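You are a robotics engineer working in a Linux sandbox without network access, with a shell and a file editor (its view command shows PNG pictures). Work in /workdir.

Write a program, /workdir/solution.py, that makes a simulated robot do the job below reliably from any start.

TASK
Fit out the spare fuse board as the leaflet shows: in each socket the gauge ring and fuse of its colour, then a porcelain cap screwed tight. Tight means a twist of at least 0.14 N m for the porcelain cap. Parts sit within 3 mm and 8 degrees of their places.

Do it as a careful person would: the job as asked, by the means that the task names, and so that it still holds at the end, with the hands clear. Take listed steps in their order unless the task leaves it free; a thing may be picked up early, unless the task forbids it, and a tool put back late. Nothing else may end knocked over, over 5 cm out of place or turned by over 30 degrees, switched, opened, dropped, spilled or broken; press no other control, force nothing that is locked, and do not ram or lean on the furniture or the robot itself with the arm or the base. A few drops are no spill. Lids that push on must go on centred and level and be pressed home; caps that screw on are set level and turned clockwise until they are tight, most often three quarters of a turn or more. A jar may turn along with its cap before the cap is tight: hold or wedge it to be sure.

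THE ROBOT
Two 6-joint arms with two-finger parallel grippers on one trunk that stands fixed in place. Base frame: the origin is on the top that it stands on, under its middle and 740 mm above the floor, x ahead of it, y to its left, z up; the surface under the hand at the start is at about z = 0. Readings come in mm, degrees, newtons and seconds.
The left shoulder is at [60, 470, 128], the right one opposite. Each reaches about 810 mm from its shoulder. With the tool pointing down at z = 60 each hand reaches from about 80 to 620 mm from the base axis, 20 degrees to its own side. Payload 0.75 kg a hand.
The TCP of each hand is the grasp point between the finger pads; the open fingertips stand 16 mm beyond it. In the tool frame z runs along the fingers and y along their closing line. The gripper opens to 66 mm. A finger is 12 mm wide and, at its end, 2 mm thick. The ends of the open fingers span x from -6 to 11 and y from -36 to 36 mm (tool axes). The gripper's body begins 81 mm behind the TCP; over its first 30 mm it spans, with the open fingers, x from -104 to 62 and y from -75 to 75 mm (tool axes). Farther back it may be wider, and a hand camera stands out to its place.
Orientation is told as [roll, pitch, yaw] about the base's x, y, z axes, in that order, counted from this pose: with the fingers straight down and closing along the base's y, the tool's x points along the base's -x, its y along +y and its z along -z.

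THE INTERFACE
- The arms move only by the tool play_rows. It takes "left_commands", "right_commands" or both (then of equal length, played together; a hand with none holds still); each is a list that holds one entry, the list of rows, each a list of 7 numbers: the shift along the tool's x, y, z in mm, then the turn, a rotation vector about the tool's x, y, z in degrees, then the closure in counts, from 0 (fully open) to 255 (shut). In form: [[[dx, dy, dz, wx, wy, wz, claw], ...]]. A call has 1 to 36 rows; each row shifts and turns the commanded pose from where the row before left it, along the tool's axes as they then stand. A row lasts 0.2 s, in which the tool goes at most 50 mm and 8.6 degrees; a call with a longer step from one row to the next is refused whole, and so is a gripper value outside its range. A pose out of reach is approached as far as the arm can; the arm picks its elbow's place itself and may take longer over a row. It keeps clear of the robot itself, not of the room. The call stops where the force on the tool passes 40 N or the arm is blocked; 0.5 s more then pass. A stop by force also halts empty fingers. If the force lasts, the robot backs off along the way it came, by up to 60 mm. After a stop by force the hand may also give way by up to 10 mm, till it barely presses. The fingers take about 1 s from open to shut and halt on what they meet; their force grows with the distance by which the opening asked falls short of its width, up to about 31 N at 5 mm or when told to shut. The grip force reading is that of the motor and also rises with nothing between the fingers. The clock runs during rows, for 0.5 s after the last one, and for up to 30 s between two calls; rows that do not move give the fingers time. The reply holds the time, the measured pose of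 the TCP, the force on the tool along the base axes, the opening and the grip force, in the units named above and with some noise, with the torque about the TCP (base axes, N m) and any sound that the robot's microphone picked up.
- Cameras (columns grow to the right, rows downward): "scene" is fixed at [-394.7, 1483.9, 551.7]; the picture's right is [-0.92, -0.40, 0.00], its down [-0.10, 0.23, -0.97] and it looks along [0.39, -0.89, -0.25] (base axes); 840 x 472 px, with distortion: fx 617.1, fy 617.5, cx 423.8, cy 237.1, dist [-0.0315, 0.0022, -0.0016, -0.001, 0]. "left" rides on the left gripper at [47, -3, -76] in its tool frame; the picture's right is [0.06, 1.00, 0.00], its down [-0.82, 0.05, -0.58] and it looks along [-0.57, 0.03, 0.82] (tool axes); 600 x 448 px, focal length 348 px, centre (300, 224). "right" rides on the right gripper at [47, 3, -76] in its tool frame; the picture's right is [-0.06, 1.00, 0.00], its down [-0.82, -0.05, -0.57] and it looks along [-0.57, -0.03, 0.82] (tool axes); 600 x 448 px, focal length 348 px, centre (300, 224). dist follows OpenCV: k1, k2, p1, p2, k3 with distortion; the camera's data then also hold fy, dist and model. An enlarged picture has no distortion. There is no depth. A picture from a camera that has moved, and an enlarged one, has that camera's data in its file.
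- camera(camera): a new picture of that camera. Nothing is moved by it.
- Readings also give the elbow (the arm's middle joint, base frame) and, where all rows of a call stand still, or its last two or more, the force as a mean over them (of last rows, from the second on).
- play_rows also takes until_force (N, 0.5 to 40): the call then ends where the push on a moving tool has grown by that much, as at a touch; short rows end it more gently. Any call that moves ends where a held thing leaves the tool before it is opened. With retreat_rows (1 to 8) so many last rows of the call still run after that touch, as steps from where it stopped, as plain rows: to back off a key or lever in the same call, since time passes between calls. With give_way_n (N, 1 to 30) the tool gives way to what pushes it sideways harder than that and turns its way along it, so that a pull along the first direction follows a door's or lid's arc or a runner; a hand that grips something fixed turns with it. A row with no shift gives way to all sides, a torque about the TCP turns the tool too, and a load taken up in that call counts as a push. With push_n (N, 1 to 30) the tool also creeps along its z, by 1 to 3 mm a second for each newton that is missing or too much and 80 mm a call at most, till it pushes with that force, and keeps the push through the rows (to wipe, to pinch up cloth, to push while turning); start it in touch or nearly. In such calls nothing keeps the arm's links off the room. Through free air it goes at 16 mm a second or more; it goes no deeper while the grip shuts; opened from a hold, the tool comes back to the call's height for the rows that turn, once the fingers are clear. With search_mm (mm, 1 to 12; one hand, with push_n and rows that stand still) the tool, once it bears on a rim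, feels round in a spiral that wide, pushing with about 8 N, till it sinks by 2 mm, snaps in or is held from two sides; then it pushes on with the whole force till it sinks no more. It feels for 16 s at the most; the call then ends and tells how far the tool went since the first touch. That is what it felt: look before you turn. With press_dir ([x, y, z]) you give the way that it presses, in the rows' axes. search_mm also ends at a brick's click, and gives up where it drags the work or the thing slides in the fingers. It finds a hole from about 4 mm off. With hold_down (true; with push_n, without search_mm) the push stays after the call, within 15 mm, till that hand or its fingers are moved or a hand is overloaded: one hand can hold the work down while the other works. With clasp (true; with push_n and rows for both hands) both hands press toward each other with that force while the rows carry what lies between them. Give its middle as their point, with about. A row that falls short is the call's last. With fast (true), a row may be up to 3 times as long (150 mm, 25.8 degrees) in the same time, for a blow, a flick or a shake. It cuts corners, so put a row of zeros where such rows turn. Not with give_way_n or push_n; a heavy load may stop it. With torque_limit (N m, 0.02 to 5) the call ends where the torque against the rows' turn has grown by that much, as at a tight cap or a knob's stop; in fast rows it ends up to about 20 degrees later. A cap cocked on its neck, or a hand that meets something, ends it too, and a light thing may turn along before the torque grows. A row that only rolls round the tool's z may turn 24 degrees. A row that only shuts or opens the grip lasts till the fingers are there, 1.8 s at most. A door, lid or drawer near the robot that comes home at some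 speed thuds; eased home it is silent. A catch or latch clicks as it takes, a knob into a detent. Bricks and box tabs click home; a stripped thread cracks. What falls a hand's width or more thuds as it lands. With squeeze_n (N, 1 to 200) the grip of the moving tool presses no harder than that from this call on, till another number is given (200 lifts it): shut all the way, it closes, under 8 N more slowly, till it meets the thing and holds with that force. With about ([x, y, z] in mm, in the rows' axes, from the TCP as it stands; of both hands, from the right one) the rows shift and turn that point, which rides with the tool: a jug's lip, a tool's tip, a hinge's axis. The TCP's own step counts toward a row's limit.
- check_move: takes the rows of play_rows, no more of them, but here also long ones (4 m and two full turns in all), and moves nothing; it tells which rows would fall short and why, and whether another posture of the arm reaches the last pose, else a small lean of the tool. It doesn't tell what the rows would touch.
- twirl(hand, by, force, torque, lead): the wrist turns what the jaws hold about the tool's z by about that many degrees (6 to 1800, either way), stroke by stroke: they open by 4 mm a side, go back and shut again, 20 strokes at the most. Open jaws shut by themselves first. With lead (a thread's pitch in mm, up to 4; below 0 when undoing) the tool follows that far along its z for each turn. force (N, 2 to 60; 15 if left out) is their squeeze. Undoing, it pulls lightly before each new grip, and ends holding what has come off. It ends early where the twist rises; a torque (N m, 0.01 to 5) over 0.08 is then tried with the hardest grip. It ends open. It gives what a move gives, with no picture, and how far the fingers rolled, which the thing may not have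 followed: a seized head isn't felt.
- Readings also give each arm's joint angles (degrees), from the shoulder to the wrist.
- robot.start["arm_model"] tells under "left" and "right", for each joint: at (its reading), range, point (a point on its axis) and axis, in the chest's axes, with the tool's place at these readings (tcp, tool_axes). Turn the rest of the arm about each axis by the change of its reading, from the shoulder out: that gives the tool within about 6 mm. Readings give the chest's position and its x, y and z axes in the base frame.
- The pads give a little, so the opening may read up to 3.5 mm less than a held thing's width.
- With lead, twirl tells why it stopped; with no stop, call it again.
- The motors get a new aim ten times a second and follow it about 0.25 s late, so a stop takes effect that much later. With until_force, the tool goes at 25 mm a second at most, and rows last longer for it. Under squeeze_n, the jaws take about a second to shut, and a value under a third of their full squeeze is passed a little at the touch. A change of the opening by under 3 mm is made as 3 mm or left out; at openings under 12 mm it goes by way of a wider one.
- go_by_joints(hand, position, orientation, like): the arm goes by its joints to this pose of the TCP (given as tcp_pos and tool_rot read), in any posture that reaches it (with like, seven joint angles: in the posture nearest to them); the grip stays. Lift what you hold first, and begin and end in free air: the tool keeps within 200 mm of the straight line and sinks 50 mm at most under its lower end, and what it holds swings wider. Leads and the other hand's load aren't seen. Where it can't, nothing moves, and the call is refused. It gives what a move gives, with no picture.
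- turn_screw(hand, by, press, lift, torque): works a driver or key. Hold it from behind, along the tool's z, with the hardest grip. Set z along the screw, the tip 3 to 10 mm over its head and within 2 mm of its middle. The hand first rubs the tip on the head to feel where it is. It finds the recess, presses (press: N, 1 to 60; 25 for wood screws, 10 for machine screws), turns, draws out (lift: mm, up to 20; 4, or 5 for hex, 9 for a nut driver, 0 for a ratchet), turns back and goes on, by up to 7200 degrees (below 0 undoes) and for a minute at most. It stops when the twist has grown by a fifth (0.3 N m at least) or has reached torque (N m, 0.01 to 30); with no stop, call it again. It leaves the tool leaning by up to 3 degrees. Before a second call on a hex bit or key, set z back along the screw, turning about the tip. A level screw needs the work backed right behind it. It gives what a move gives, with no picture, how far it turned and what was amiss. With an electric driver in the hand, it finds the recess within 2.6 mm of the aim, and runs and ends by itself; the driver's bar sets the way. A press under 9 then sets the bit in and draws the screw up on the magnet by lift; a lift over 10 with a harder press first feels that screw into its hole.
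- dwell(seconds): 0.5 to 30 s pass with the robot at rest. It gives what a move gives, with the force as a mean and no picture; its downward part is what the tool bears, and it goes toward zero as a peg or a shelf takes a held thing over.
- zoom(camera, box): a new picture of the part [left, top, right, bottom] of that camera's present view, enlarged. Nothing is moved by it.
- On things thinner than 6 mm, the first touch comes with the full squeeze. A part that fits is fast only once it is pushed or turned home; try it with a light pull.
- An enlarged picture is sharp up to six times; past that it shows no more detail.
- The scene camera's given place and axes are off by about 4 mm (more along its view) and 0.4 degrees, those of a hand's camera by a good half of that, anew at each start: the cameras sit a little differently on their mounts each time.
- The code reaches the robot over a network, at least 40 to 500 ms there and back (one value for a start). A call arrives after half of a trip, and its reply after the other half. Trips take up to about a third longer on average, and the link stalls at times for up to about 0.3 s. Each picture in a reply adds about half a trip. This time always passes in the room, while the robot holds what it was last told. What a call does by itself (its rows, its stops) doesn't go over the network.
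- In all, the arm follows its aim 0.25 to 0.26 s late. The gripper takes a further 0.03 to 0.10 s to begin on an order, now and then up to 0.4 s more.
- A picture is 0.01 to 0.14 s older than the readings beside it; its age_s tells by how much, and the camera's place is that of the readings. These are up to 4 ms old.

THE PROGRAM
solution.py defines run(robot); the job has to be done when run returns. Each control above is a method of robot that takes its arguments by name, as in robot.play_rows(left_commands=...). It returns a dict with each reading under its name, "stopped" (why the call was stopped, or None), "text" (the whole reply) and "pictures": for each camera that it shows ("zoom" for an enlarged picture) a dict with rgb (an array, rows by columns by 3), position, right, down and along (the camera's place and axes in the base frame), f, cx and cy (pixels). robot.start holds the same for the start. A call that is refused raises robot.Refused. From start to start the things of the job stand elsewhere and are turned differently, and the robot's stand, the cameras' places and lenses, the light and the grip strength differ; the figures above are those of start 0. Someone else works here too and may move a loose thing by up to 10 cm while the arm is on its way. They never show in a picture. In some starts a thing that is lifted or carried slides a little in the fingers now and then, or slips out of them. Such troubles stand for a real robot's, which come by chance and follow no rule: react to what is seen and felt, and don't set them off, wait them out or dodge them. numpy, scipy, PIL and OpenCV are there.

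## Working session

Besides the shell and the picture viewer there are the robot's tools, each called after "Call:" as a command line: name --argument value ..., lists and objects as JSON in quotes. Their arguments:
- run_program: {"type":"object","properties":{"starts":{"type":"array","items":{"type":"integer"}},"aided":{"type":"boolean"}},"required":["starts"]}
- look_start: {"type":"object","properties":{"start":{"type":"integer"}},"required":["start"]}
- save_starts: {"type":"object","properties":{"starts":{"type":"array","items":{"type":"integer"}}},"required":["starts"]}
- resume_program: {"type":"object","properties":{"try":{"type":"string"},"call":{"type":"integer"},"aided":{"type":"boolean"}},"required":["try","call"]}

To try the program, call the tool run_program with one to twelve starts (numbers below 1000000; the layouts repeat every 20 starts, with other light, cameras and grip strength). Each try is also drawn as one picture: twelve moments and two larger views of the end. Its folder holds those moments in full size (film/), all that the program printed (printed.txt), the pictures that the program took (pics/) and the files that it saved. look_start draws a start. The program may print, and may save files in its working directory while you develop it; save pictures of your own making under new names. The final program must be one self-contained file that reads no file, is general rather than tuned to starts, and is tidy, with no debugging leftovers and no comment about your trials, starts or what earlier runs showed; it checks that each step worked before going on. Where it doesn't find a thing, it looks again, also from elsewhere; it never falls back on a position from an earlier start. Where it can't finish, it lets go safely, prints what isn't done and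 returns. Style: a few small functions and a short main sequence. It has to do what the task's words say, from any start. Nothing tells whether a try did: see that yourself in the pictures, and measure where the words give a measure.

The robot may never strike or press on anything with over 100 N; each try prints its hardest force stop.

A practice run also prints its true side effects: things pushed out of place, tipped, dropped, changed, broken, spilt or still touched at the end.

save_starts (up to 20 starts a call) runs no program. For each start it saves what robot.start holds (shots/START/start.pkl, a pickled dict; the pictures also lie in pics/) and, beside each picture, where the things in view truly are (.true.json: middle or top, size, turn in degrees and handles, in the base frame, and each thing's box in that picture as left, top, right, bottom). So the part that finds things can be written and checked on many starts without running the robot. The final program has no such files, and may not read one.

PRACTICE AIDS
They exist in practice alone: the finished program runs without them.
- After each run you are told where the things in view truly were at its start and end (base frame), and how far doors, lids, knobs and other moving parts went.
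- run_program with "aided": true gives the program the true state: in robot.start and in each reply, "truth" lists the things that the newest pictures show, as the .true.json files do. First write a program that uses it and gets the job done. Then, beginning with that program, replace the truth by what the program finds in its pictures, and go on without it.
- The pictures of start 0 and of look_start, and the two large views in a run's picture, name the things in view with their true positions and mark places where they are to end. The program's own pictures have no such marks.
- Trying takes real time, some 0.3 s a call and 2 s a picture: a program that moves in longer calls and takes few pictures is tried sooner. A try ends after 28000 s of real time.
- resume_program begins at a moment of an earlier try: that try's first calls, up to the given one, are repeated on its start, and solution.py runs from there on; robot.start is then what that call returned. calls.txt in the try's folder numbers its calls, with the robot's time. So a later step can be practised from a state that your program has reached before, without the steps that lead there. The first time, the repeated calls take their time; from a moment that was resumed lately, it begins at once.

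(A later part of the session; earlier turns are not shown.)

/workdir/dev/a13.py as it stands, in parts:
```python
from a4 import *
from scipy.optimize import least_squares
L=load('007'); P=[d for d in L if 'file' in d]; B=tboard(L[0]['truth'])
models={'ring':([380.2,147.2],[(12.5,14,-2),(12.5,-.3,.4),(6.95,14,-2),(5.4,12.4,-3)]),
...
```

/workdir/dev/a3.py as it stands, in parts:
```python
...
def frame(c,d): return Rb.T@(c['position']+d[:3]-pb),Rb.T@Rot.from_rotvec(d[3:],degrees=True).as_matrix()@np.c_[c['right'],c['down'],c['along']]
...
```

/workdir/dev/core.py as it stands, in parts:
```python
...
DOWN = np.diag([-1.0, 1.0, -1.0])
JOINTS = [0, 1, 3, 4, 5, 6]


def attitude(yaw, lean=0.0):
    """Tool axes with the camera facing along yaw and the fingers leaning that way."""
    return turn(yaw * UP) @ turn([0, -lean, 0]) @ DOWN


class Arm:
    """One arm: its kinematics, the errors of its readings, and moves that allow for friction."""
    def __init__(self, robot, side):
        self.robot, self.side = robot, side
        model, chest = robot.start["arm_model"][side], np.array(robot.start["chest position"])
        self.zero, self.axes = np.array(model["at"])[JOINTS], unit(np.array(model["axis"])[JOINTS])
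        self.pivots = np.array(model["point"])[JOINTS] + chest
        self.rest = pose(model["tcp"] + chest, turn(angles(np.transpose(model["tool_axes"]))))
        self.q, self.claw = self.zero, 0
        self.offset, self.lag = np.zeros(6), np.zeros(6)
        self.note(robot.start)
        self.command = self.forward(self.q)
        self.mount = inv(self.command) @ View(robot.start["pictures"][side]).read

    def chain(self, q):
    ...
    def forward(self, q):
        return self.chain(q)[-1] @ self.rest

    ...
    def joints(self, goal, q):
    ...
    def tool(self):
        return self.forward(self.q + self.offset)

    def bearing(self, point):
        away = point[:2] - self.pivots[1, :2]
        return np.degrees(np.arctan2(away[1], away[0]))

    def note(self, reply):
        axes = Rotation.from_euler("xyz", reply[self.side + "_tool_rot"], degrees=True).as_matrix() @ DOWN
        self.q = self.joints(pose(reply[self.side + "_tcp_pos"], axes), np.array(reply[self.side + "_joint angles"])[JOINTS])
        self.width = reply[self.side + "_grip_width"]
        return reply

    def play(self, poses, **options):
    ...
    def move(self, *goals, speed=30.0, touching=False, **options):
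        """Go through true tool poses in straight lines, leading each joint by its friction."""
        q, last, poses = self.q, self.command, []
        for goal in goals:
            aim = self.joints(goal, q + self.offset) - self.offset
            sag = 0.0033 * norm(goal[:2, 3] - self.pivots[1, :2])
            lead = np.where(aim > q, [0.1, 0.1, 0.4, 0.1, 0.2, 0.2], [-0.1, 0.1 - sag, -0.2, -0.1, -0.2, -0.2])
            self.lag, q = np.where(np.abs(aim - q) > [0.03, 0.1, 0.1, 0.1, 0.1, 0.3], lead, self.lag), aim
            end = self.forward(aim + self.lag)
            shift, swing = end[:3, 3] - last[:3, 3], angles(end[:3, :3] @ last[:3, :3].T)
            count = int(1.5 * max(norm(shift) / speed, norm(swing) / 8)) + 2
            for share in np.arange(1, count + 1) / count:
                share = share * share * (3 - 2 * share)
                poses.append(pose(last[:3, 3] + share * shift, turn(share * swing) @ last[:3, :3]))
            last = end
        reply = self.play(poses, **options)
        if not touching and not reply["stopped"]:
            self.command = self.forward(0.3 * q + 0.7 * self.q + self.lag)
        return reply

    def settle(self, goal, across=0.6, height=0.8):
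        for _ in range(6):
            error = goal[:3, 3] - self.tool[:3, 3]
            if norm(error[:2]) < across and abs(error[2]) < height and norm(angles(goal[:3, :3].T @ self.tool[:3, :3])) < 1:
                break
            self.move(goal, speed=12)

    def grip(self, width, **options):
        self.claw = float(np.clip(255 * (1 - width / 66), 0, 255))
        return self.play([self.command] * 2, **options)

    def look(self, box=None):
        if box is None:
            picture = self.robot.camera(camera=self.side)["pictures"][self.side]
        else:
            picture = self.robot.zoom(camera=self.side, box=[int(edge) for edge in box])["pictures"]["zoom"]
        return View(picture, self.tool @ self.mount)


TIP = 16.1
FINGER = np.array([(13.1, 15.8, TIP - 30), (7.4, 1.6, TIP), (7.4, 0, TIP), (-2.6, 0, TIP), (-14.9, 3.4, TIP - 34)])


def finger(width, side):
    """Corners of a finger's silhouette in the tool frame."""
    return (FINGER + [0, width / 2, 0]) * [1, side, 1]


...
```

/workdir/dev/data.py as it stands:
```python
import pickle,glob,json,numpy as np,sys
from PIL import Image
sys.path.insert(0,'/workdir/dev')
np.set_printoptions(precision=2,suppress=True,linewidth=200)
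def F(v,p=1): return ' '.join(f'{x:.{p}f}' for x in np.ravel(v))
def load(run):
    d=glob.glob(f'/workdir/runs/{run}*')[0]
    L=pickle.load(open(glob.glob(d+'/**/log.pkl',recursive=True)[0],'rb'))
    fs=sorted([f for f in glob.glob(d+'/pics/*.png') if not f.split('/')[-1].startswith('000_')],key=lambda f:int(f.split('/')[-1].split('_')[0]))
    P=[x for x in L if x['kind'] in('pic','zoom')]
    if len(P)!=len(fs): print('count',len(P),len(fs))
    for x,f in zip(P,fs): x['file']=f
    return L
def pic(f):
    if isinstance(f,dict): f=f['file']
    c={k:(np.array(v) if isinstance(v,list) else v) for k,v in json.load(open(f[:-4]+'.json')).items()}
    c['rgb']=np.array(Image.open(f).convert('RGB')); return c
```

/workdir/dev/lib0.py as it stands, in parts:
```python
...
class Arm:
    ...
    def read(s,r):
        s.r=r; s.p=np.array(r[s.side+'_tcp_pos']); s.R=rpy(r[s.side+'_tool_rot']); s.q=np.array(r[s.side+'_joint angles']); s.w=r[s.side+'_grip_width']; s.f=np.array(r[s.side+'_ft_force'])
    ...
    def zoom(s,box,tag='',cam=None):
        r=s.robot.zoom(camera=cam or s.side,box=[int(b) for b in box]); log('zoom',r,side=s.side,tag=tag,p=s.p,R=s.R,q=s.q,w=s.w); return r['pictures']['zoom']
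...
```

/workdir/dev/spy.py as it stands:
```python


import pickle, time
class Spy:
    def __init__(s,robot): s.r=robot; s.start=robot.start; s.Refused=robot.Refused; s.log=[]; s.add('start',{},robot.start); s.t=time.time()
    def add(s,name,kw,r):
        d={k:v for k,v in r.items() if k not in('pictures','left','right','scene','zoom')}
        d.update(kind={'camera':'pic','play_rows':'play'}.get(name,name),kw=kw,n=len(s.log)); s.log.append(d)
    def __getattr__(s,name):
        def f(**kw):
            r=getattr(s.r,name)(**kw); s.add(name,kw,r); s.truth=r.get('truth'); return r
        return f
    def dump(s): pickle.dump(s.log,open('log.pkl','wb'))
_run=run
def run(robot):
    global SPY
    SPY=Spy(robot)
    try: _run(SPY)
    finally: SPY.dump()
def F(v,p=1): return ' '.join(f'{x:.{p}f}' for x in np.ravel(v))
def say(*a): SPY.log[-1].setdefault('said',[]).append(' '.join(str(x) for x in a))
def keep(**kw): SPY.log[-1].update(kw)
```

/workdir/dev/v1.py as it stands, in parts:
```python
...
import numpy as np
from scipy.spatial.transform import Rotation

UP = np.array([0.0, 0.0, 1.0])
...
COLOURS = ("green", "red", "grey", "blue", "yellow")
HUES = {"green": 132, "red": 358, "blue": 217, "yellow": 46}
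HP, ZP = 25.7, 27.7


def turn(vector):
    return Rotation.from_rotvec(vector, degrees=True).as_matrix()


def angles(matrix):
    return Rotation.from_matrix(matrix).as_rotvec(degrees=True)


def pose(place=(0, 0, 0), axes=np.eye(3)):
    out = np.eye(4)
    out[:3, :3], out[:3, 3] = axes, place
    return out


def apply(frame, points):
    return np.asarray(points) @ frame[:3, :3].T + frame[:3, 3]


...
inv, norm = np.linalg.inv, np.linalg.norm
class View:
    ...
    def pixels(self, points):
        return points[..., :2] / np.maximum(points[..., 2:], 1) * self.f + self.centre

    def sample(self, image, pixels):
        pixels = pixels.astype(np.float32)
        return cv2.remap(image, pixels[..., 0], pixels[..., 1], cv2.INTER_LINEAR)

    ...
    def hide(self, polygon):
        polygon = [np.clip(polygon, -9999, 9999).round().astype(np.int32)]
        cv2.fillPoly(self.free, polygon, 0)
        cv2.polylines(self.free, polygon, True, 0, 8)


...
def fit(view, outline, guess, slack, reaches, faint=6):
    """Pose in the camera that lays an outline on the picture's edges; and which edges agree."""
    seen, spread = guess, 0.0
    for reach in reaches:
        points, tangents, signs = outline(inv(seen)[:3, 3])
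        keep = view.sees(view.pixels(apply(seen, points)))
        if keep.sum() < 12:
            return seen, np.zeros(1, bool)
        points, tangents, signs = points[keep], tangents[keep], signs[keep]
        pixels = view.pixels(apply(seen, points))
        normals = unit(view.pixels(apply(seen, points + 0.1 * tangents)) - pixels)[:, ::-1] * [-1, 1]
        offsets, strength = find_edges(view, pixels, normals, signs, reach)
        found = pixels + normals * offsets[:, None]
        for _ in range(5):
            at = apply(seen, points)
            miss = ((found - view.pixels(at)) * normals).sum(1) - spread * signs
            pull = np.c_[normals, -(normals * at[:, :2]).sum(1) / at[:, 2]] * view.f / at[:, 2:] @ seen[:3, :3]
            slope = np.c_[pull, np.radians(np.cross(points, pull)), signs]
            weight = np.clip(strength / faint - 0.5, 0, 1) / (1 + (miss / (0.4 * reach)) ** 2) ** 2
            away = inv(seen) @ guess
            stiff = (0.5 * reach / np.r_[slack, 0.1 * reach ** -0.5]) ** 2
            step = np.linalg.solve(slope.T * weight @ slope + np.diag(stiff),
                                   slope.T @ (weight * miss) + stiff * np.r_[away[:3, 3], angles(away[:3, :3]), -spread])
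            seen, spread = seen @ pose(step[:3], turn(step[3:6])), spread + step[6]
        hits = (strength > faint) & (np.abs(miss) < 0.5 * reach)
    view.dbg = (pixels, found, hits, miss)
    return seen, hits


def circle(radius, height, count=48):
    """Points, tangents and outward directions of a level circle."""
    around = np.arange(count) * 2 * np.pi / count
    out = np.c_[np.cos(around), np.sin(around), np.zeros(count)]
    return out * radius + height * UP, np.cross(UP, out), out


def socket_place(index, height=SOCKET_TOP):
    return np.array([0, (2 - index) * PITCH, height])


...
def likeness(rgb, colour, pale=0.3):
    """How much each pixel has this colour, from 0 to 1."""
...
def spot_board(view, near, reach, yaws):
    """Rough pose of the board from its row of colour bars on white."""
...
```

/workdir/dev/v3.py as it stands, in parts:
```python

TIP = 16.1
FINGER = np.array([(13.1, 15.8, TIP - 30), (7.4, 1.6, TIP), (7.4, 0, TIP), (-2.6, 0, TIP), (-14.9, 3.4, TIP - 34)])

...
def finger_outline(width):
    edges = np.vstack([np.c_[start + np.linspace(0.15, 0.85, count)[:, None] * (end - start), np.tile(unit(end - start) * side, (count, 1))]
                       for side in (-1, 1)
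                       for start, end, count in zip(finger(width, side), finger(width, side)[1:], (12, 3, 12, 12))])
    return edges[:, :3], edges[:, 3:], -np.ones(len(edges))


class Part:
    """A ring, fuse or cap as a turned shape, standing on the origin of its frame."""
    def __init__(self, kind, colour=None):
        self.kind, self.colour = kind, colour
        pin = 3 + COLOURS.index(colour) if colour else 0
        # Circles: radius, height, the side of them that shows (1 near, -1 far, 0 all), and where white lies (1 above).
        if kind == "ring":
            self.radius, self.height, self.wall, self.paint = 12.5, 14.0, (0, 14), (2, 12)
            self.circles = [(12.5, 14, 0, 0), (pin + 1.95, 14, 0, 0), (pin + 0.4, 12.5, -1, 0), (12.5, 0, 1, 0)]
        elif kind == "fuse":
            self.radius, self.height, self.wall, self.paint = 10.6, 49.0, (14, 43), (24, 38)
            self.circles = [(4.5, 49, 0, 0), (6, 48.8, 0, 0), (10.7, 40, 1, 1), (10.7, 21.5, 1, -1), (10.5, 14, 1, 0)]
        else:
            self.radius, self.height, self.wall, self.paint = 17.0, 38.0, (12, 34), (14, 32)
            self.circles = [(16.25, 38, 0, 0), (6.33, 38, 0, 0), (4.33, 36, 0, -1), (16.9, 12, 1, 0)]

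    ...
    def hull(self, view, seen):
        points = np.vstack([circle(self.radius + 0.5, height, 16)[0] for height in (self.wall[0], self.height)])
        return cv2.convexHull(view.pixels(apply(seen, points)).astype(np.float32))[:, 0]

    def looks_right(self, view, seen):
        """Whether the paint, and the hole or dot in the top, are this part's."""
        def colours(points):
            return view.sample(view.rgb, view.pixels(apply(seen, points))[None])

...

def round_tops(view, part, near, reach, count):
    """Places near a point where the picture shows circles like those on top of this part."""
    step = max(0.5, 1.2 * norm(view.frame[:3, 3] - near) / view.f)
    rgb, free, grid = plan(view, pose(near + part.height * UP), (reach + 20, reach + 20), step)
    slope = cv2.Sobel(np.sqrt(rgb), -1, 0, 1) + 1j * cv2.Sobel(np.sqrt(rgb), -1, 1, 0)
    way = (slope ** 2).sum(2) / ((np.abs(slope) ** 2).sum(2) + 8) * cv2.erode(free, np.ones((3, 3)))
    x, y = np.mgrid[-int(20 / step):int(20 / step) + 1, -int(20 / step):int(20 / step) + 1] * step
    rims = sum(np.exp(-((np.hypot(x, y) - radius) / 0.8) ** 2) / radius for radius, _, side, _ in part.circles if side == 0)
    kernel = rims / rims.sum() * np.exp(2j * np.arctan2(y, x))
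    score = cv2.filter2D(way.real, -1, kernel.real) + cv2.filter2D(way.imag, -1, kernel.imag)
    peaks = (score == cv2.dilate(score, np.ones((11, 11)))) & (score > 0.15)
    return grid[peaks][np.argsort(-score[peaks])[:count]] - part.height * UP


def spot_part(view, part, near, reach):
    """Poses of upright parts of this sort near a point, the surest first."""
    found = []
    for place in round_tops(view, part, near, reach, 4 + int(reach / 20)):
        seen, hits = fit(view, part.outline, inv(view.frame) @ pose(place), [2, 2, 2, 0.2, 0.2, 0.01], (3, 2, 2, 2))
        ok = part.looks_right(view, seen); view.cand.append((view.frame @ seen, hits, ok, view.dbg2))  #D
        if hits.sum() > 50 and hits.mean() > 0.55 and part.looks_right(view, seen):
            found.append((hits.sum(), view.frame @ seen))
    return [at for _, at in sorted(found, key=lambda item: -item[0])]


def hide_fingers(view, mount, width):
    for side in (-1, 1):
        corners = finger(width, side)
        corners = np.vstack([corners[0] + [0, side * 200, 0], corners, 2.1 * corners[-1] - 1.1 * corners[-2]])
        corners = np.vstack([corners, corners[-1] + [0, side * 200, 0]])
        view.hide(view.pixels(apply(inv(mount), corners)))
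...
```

View /workdir/dev/m.png

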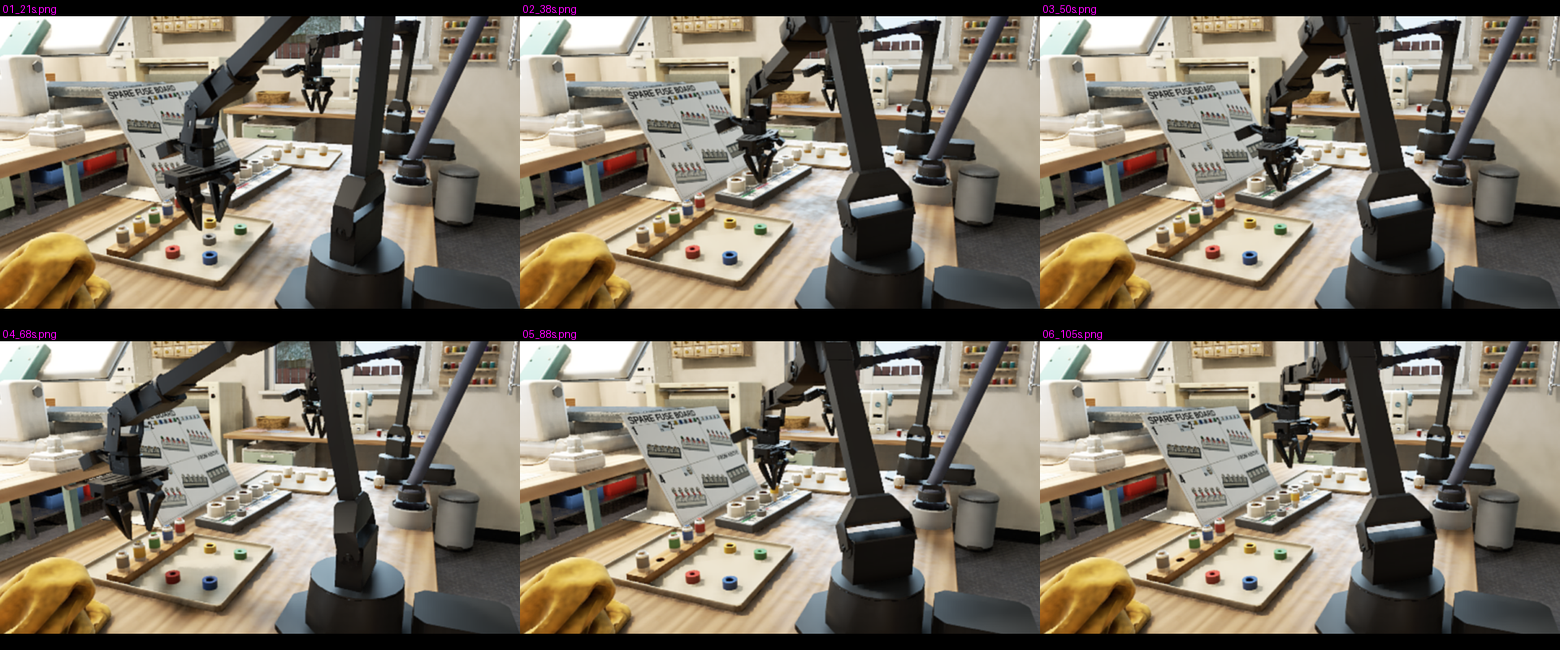

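```bash
cd /workdir/dev; python3 - <<'E'
s=open('v1.py').read()
s=s.replace("HP, ZP = 25.7, 27.7\n","").replace("HP * np","25.7 * np").replace("5, ZP)","5, 27.7)")
s=s.replace("    view.dbg = (pixels, found, hits, miss)\n","    view.dbg = (pixels, found, hits, miss); trace(view)  #D\n")
s=s.replace("from scipy.spatial","from scipy.optimize import least_squares\nfrom scipy.spatial")
s=s.replace("\n\ndef turn(vector):",'''

class Mishap(Exception):
    """A step went wrong and is worth another try."""


def turn(vector):''')
s+='''def trace(view): pass  #D
def say(*a): pass  #D
def keep(**a): pass  #D
def F(v,p=1): return ' '.join(f'{x:.{p}f}' for x in np.ravel(v))  #D
'''
open('v1.py','w').write(s)

s=open('v2.py').read()
s=s.replace("JOINTS = [0, 1, 3, 4, 5, 6]\n","JOINTS = [0, 1, 3, 4, 5, 6]\nTIP = 16.1\n")
s=s.replace('''def attitude(yaw, lean=0.0):
    """Tool axes with the camera facing along yaw and the fingers leaning that way."""
    return turn(yaw * UP) @ turn([0, -lean, 0]) @ DOWN
''','''def tool_at(tips, yaw, lean=0.0):
    """Tool pose with the fingertips at a point, the camera facing along yaw and the fingers leaning that way."""
    return pose(tips, turn(yaw * UP) @ turn([0, -lean, 0]) @ DOWN) @ pose(-TIP * UP)


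def raised(frame, height):
    return pose(height * UP) @ frame
''')
s=s.replace('''        self.mount = inv(self.command) @ View(robot.start["pictures"][side]).read
''','''        self.mount = self.told_mount = inv(self.command) @ View(robot.start["pictures"][side]).read
        self.wrist = apply(inv(self.rest), self.pivots[4])
        self.board, self.sighted = None, []
''')
s=s.replace('''    def note(self, reply):''','''    def stretch(self, goal):
        return norm(apply(goal, self.wrist) - self.pivots[1])

    def lean_for(self, tips):
        """The least lean with which the fingertips get to a point."""
        return next((lean for lean in range(60) if self.stretch(tool_at(tips, self.bearing(tips), lean)) < 588), 60)

    def note(self, reply):''')
s=s.replace('''            aim = self.joints(goal, q + self.offset) - self.offset
''','''            if self.stretch(goal) > 599:
                raise Mishap("a place is out of reach")
            aim = self.joints(goal, q + self.offset) - self.offset
''')
i=s.index("    def look(self")
s=s[:i]+'''    def look(self, box=None):
        """A picture taken once the arm has come to rest."""
        for _ in range(4):
            if box is None:
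                view = View(self.robot.camera(camera=self.side)["pictures"][self.side])
            else:
                view = View(self.robot.zoom(camera=self.side, box=box)["pictures"]["zoom"])
            before, self.q = self.tool, self.joints(view.read @ inv(self.told_mount), self.q)
            if norm((self.tool - before)[:3, 3]) < 0.7:
                break
            say("moving", F(norm((self.tool - before)[:3, 3])))  #D
        view.frame = self.tool @ self.mount
        keep(tool=self.tool, mount=self.mount, width=self.width, board=self.board, q=self.q, offset=self.offset)  #D
        hide_fingers(view, self.mount, self.width)
        return view
'''
open('v2.py','w').write(s)

s=open('v3.py').read()
s=s.replace("TIP = 16.1\n","")
a=s.index('        def colours(points):'); b=s.index('def round_tops')
s=s[:a]+'''        def colours(radius, height):
            return view.sample(view.rgb, view.pixels(apply(seen, circle(radius, height, 24)[0]))[None])

        top = paint = colours(3 if self.kind == "fuse" else self.radius - 2.2, self.height)
        if self.kind == "fuse":
            paint = 200 * top / (np.percentile(colours(8.5, 43), 70, axis=1).astype(np.float32) + 1)
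        shares = {colour: likeness(paint, colour, 0.11 if self.kind == "fuse" else 0.22).mean() for colour in HUES}
        colour = max(shares, key=shares.get) if max(shares.values()) > 0.3 else "grey"
        hole = np.median(colours(1.5, self.height - 1).max(2)) / (np.median(top.max(2)) + 1)
        view.dbg2 = (max(shares.values()), hole, np.median(top[0], 0))  #D
        return self.colour in (colour, None) and (hole > 0.8 if self.kind == "fuse" else hole < 0.6)


'''+s[b:]
s=s.replace("hits.mean() > 0.55","hits.mean() > 0.58")
open('v3.py','w').write(s)
s=open('a15.py').read()
s=s.replace("core.ZP","27.7")
open('a15.py','w').write(s)
E
cat v1.py v2.py v3.py > core.py; python3 a15.py | grep -v plinth
```

```text
missed 7 right cap None
missed 15 left fuse grey
missed 18 left ring red
missed 18 left ring blue
finger hits 0.71 0.78 0.79 0.81 0.81 0.82 0.82 0.85
ring 68 median 0.84
  T True 0.67 73 15 left yellow 305 239 7 0.94 0.11 223 211 110
  T True 0.72 80 13 left yellow 331 262 6 1.00 0.09 224 199 89
  T True 0.73 80 12 left yellow 305 239 6 1.00 0.11 230 206 84
  T True 0.73 80 16 left yellow 327 327 6 1.00 0.07 202 182 77
  T True 0.75 82 6 left yellow 303 239 6 1.00 0.13 242 214 104
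  T True 0.75 84 9 left yellow 356 215 7 1.00 0.07 233 210 90
  T True 0.75 85 0 left grey 317 288 6 0.00 0.12 169 168 173
  F 0.53 60 3 left grey 439 172 6 0.02 0.41 189 188 184
  F 0.48 55 14 left grey 681 286 6 0.00 0.52 142 138 135
  F 0.46 42 5 left grey 430 -75 6 0.16 0.44 46 27 7
  F 0.46 52 10 left grey 418 100 6 0.06 0.56 67 58 48
  F 0.46 52 10 left grey 355 47 6 0.00 0.59 204 201 197
fuse 44 median 0.77
  T False 0.14 16 7 left yellow 418 440 6 0.17 1.01 201 159 105
  T False 0.17 21 7 left yellow 430 458 6 0.61 0.93 98 79 64
  T False 0.25 28 7 left red 436 309 7 0.02 0.91 105 52 30
  T True 0.69 80 18 left blue 434 350 5 1.00 0.99 134 149 188
  T True 0.71 87 7 left grey 438 476 6 0.00 1.00 172 174 179
  T True 0.71 75 0 left red 444 211 5 1.00 1.00 216 138 133
  T True 0.71 84 7 left yellow 442 433 6 1.00 1.01 243 223 116
  F 0.63 63 15 left grey 299 234 6 0.00 0.86 27 18 4
  F 0.60 77 19 left red 576 188 6 1.00 1.06 159 112 107
  F 0.59 75 6 left red 532 150 6 0.97 1.06 88 54 46
  F 0.59 76 6 right grey 580 55 6 0.00 0.82 129 122 111
  F 0.58 74 1 left red 575 89 6 1.00 1.05 140 102 101
cap 15 median 0.76
  T False 0.09 11 18 right None 422 -358 6 0.00 1.29 182 174 152
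  T False 0.29 37 18 right None 427 -349 5 0.00 1.04 233 236 231
  T True 0.45 58 18 right None 434 -338 9 0.00 0.04 245 245 240
  T True 0.68 49 17 right None 422 -316 7 0.02 0.12 225 215 204
  T True 0.68 89 10 right None 360 -276 7 0.00 0.10 254 254 253
  T True 0.71 92 5 right None 400 -331 6 0.00 0.05 202 201 194
  T True 0.75 80 1 right None 423 -317 6 0.00 0.06 252 248 237
  F 0.51 65 3 left None 429 175 6 0.29 0.46 166 158 137
  F 0.49 64 12 left None 569 81 6 0.00 0.58 206 196 187
  F 0.48 42 18 left None 426 109 6 0.00 0.16 178 170 159
  F 0.48 60 16 left None 361 184 6 0.03 0.52 144 138 126
  F 0.47 61 16 left None 566 183 5 0.00 0.52 183 180 176
```

```bash
cd /workdir/dev; python3 - <<'E'
s=open('v3.py').read()
s=s.replace("self.radius, self.height, self.wall, self.paint = 12.5, 14.0, (0, 14), (2, 12)","self.radius, self.height, self.wall, self.grip, self.seat, self.lean = 12.5, 14.0, (0, 14), 7, 28, 12")
s=s.replace("self.radius, self.height, self.wall, self.paint = 10.6, 49.0, (14, 43), (24, 38)","self.radius, self.height, self.wall, self.grip, self.seat, self.lean = 10.6, 49.0, (14, 43), 28, 28, 25")
s=s.replace("self.radius, self.height, self.wall, self.paint = 17.0, 38.0, (12, 34), (14, 32)","self.radius, self.height, self.wall, self.grip, self.seat, self.lean = 17.0, 38.0, (12, 34), 18, 44, 8")
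open('v3.py','w').write(s)
E
cat > v4.py <<'E'


CLEAR = 112.0


def travel(arm, goal):
    """Up, across and down to a pose."""
    arm.move(*[raised(end, CLEAR + TIP - end[2, 3]) for end in (arm.tool, goal) if end[2, 3] < CLEAR + TIP - 4], goal)


def look_from(arm, tips, yaw=0.0, lean=0.0):
    if arm.stretch(tool_at(tips, yaw, lean)) > 588:
        yaw, lean = arm.bearing(tips), arm.lean_for(tips)
    travel(arm, tool_at(tips, yaw, lean))
    return arm.look()


def park(arm):
    arm.claw = 0
    travel(arm, tool_at(np.array([250, 340 * arm.sign, 190]), 0))


def see_board(view, near, reach, turned):
    """The board's pose in the camera, or None."""
    score, rough = spot_board(view, near, reach, range(-turned, turned + 1, 3))
    if score > 0.12:
        seen, hits = fit(view, board_outline, inv(view.frame) @ rough, [20, 20, 20, 5, 5, 5], (12, 8, 6, 4, 3, 2, 2))
        say("board", F(score, 2), hits.sum(), F(hits.mean(), 2))  #D
        if hits.sum() > 150 and hits.mean() > 0.6:
            return seen


def calibrate(arm):
    """Learn the camera's mount from the fingers, and the joints' errors and the board's place from views of the board."""
    sights = []

    def misfit(values):
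        board = pose([*values[6:8], 0], turn(values[8] * UP))
        errors = [inv(board) @ arm.forward(q + values[:6]) @ arm.mount @ seen for q, seen in sights]
        return np.concatenate([values[:6] / 2] + [np.r_[error[:3, 3], 3 * angles(error[:3, :3])] for error in errors])

    def learn(view, near, reach, turned):
        seen = see_board(view, near, reach, turned)
        if seen is not None:
            sights.append((arm.q, seen))
            values = least_squares(misfit, np.r_[arm.offset, (view.frame @ seen)[:2, 3], 0], loss="soft_l1", f_scale=2).x
            arm.offset, arm.board = values[:6], pose([*values[6:8], 0], turn(values[8] * UP))
            say("cal", F(values, 2), "|", F(misfit(values)[6:]))  #D

    view = View(arm.robot.start["pictures"][arm.side])
    arm.mount = inv(fit(view, lambda eye: finger_outline(arm.width), inv(arm.mount), [3, 3, 3, 0.1, 0.1, 0.1], (20, 14, 10, 6, 4, 3, 2, 1.5))[0])
    for x, y in ((330, 90), (260, 90), (400, 120), (330, 0), (260, 200)):
        if not sights:
            learn(look_from(arm, np.array([x, y * arm.sign, 200]), 0, -5), pose([380, 0, 0]), 160, 30)
    if not sights:
        raise Mishap("the board is not in sight")
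    for x, y, z, yaw, lean in ((-60, 60, 140, 0, 0), (-170, 60, 150, 0, 15), (-130, 200, 170, -45, 10)):
        learn(look_from(arm, apply(arm.board, [x, y * arm.sign, z]), yaw * arm.sign, lean), arm.board, 40, 6)


def on_free_table(arm, place):
    x, y, _ = apply(inv(arm.board), place)
    return x < -60 or abs(y) > 160 + max(0, x - 60) / 2


def candidates(arm, part, others):
    """Places where the part may stand: those sighted so far, then new ones from a round of lookouts."""
    lookouts = [np.array([x, y * arm.sign, 210]) for y in (340, 120, 520) for x in (240, 330, 420, 150) if (x, y) != (150, 520)]
    while True:
        known = [item for item in arm.sighted if item[0] == str(part)]
        if known:
            arm.sighted = [item for item in arm.sighted if item[0] != str(part) or norm(item[1] - known[0][1]) > 25]
            yield known[0][1]
        elif lookouts:
            view = look_from(arm, lookouts.pop(0))
            near = np.r_[view.frame[:2, 3] + [90, 0], 5]
            for other in {str(other): other for other in others}.values():
                arm.sighted += [(str(other), at[:3, 3]) for at in spot_part(view, other, near, 200) if on_free_table(arm, at[:3, 3])]
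            say("sighted", *[f"{n}({F(p[:2], 0)})" for n, p in arm.sighted])  #D
        else:
            return


def measure(arm, part, near, reach):
    """Exact place of a part that stands near a point, or None."""
    view = arm.look()
    for place in round_tops(view, part, near, reach, 3):
        seen, hits = fit(view, part.outline, inv(view.frame) @ pose(place), [6, 6, 6, 0.5, 0.5, 0.01], (6, 4, 3, 2, 2))
        say("measure", part, F((view.frame @ seen)[:3, 3]), hits.sum(), F(hits.mean(), 2), part.looks_right(view, seen))  #D
        if hits.sum() > 50 and hits.mean() > 0.55 and part.looks_right(view, seen):
            return (view.frame @ seen)[:3, 3]


def pick(arm, part, others, lean):
    """Find the part, take it and lift it."""
    arm.claw = 0
    for place in candidates(arm, part, others):
        yaw = arm.bearing(place) if place[0] < arm.board[0, 3] else 0
        travel(arm, tool_at(place + (part.height + 45) * UP, yaw, lean))
        place = measure(arm, part, place, 15)
        if place is None:
            continue
        arm.claw = 255 * (1 - (2 * part.radius + 16) / 66)
        arm.settle(tool_at(place + (part.height + 10) * UP, yaw, lean), 1.5, 2)
        place = measure(arm, part, place, 5)
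        if place is None:
            continue
        arm.settle(tool_at(place + part.grip * UP, yaw, lean), 0.8)
        held = inv(arm.tool) @ pose(place, turn(yaw * UP))
        arm.grip(0)
        say("gripped", F(arm.width), F(held[:3, 3]))  #D
        held[1, 3] = 0
        if abs(arm.width - 2 * part.radius + 1) > 3:
            raise Mishap(f"the {part} is not in the grip")
        arm.move(raised(arm.tool, 25), speed=10)
        return held
    raise Mishap(f"the {part} is not in sight")


def check_hold(arm, part, held):
    """A new picture, and the part's pose in the hand as that shows it."""
    view = arm.look()
    seen, hits = fit(view, part.outline, inv(arm.mount) @ held, [2, 0.5, 2, 0.5, 3, 0.01], (10, 6, 4, 3, 2, 2))
    d = inv(held) @ arm.mount @ seen; say("held", F(arm.width), hits.sum(), F(hits.mean(), 2), "d", F(d[:3, 3]), "r", F(angles(d[:3, :3])))  #D
    if arm.width < 2 * part.radius - 5:
        raise Mishap(f"the {part} slipped out")
    view.hide(part.hull(view, seen))
    return view, arm.mount @ seen


def hover(arm, part, held, place):
    """Bring the held part's foot to a point in the board's frame; gives the tool pose for that."""
    yaw = arm.bearing(apply(arm.board, place)) if arm.lean_for(apply(arm.board, [*place[:2], CLEAR])) else 0

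    def goal():
        return pose(apply(arm.board, place), turn(yaw * UP)) @ inv(held)

    travel(arm, raised(goal(), 5))
    for _ in range(2):
        view, held = check_hold(arm, part, held)
        seen, hits = fit(view, board_outline, inv(view.frame) @ arm.board, [4, 4, 4, 0.5, 0.5, 1], (12, 8, 6, 4, 3, 2, 2))
        d = inv(arm.board @ pose(place)) @ view.frame @ seen @ pose(place); say("aim", hits.sum(), F(hits.mean(), 2), "d", F(d[:3, 3]), "r", F(angles(d[:3, :3])))  #D
        arm.board = pose(apply(view.frame @ seen, place) - apply(arm.board, place)) @ arm.board
        arm.settle(goal())
    return goal(), held


def lower(arm, goal, slack):
    """Feel the way down to a pose, stirring a little where the part catches on a rim."""
    arm.move(raised(goal, -1.5), speed=4, touching=True)
    for radius in (2, 3.5):
        say("lower", F(arm.tool[:3, 3] - goal[:3, 3]))  #D
        if arm.tool[2, 3] < goal[2, 3] + slack:
            break
        centre = raised(arm.command, -1)
        arm.play([pose(shift) @ centre for shift in circle(radius, 0, 12)[0]] + [centre])
    return arm.tool[2, 3] < goal[2, 3] + slack


def let_go(arm, part):
    arm.grip(2 * part.radius + 14)
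    arm.move(raised(arm.tool, part.height - part.grip + 10), speed=10)


def set_down(arm, part, held):
    """Stand the part on the table before the board; gives its place in the board's frame."""
    place = np.array([-140, apply(inv(arm.board), [arm.board[0, 3] - 140, 0, 0])[1], 0])
    yaw = arm.bearing(apply(arm.board, place))
    travel(arm, pose(apply(arm.board, place + 12 * UP), turn(yaw * UP)) @ inv(held))
    goal = pose(apply(arm.board, place), turn(yaw * UP)) @ inv(check_hold(arm, part, held)[1])
    arm.settle(raised(goal, 5), 3)
    for height in np.arange(3, -12, -2):
        arm.play([raised(arm.command, -1), raised(arm.command, -2)])
        say("down", height, F(arm.tool[:3, 3] - goal[:3, 3]))  #D
        if arm.tool[2, 3] - goal[2, 3] > height + 2.5:
            break
    let_go(arm, part)
    return place


def insert(arm, part, held, index):
    over, mouth, end = {"ring": (62, 56, 47), "fuse": (60, 45, 29), "cap": (86, 78, 47)}[part.kind]
    goal, held = hover(arm, part, held, socket_place(index, over))
    arm.settle(raised(goal, mouth - over), 0.5)
    say("mouth", F(arm.tool[:3, 3] - raised(goal, mouth - over)[:3, 3]))  #D
    lower(arm, raised(goal, end - over), 3)
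    if part.kind == "cap":
        screw(arm, index)
    let_go(arm, part)
    arm.look()


def screw(arm, index):
    reply = arm.note(arm.robot.twirl(hand=arm.side, by=900, force=20, torque=0.25, lead=3))
    say(reply["text"])  #D
    arm.command = arm.forward(arm.q)


def fit_part(arms, part, index, others):
    arm, other = arms[::-1] if part.kind == "cap" else arms
    lean, other_lean = (each.lean_for(apply(each.board, socket_place(index, CLEAR))) for each in (arm, other))
    say("=====", part, index, lean, other_lean)  #D
    if abs(other.tool[1, 3]) < 300:
        park(other)
    if lean > max(part.lean, other_lean):
        place = set_down(arm, part, pick(arm, part, others, 0))
        park(arm)
        arm, lean = other, other_lean
        arm.sighted.insert(0, (str(part), apply(arm.board, place)))
    insert(arm, part, pick(arm, part, others, lean), index)


def run(robot):
    arms = Arm(robot, "left"), Arm(robot, "right")
    park(arms[0])
    for arm in arms[::-1]:
        calibrate(arm)
        park(arm)
    jobs = [(Part(kind, None if kind == "cap" else COLOURS[index]), index) for kind in ("ring", "fuse", "cap") for index in (2, 1, 0, 3, 4)]
    for number, (part, index) in enumerate(jobs[:10]):
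        try:
            fit_part(arms, part, index, [job[0] for job in jobs[number:]])
        except Mishap as e:
            say("MISHAP", e); print(e)
    for arm in arms:
        park(arm)
E
sed -i 's/        self.robot, self.side = robot, side/        self.robot, self.side, self.sign = robot, side, 1 if side == "left" else -1/' v2.py
cat > build.sh <<'E'
cd /workdir/dev; cat v1.py v2.py v3.py v4.py > core.py; cat core.py $1 spy.py > ../solution.py; python3 -c "import ast;ast.parse(open('../solution.py').read())"
E
cat >> spy.py <<'E'
def trace(view): SPY.log[-1].setdefault('fits',[]).append((view.dbg[0].astype('f2'),view.dbg[2]))
E
cat > ov.py <<'E'
# ov.py RUN ncols width n1 n2 ... : overlay fits on pictures
from data import *
import cv2
L=load(sys.argv[1]); nc,w=int(sys.argv[2]),int(sys.argv[3]); ims=[]
for n in sys.argv[4:]:
    raw=n.endswith('r'); d=L[int(n.rstrip('r'))]; im=pic(d)['rgb'][:300]; s=w/600; im=cv2.resize(im,None,fx=s,fy=s,interpolation=cv2.INTER_CUBIC)
    for P,H in ([] if raw else d.get('fits',[])[-4:]):
        for p,k in zip(P.astype(float),H): cv2.circle(im,tuple(int(x) for x in ((p+.5)*s-.5).round()),1,(0,255,0) if k else (255,0,255),-1)
    cv2.putText(im,n,(3,14),0,.5,(0,255,255),2); ims.append(im)
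while len(ims)%nc: ims.append(ims[0]*0)
Image.fromarray(np.vstack([np.hstack(ims[i:i+nc]) for i in range(0,len(ims),nc)])).save('m.png')
E
sh build.sh
```

```text
(no output)
```

Call:
run_program --starts '[2]' --aided true

```text
start 2: the program ran to its end; ended at 553 s after 366 calls; force stops 0; side effects: none; picture: runs/008_start2/film.png
truly, at the start (base frame, mm): spare fuse board middle [392.0, 60.0, 27.0], turned -89.0 degrees; gauge ring middle [285.0, 298.0, 12.0], turned -90.0 degrees; fuse cartridge middle [440.0, 358.0, 32.0], turned -90.0 degrees; gauge ring middle [355.0, 423.0, 12.0], turned -90.0 degrees; fuse cartridge middle [440.0, 270.0, 32.0], turned -90.0 degrees; gauge ring middle [320.0, 358.0, 12.0], turned -90.0 degrees; fuse cartridge middle [440.0, 446.0, 32.0], turned -90.0 degrees; gauge ring middle [285.0, 418.0, 12.0], turned -90.0 degrees; fuse cartridge middle [440.0, 314.0, 32.0], turned -90.0 degrees; gauge ring middle [355.0, 293.0, 12.0], turned -90.0 degrees; fuse cartridge middle [440.0, 402.0, 32.0], turned -90.0 degrees; porcelain cap middle [277.0, -298.0, 24.0], turned 126.0 degrees; porcelain cap middle [180.0, -244.0, 19.0], turned -93.0 degrees; porcelain cap middle [360.0, -282.0, 24.0], turned -90.0 degrees; porcelain cap middle [425.0, -222.0, 24.0], turned -90.0 degrees; porcelain cap middle [425.0, -342.0, 24.0], turned -90.0 degrees
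truly, at the end (base frame, mm): spare fuse board middle [392.0, 60.0, 27.0], turned -89.0 degrees; fuse cartridge middle [193.0, 183.0, 11.0], turned 157.0 degrees; fuse cartridge middle [405.0, 123.0, 53.0], turned -90.0 degrees; fuse cartridge middle [407.0, 60.0, 53.0], turned -90.0 degrees; gauge ring middle [284.0, 418.0, 12.0], turned -90.0 degrees; fuse cartridge middle [439.0, 314.0, 32.0], turned -90.0 degrees; gauge ring middle [408.0, -66.0, 35.0], turned 163.0 degrees; fuse cartridge middle [408.0, -67.0, 53.0], turned -146.0 degrees; porcelain cap middle [277.0, -298.0, 24.0], turned 126.0 degrees; porcelain cap middle [180.0, -244.0, 19.0], turned -93.0 degrees; porcelain cap middle [360.0, -282.0, 24.0], turned -90.0 degrees; porcelain cap middle [425.0, -222.0, 24.0], turned -90.0 degrees; porcelain cap middle [425.0, -342.0, 24.0], turned -90.0 degrees; fuse tray middle [384.0, 358.0, 11.0], turned -90.0 degrees; porcelain cap tray middle [385.0, -282.0, 7.0], turned -90.0 degrees; yellow t-shirt middle [442.0, 649.0, 32.0], its own corners (two of the hem, then the upper outer ends) [[521.0, 653.0, 1.0], [449.0, 645.0, 1.0], [393.0, 747.0, 1.0], [496.0, 572.0, 1.0]], the middle of its top edge [358.0, 671.0, 5.0], 20% lying open
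the blue ring is not in sight
the blue fuse is not in sight
```

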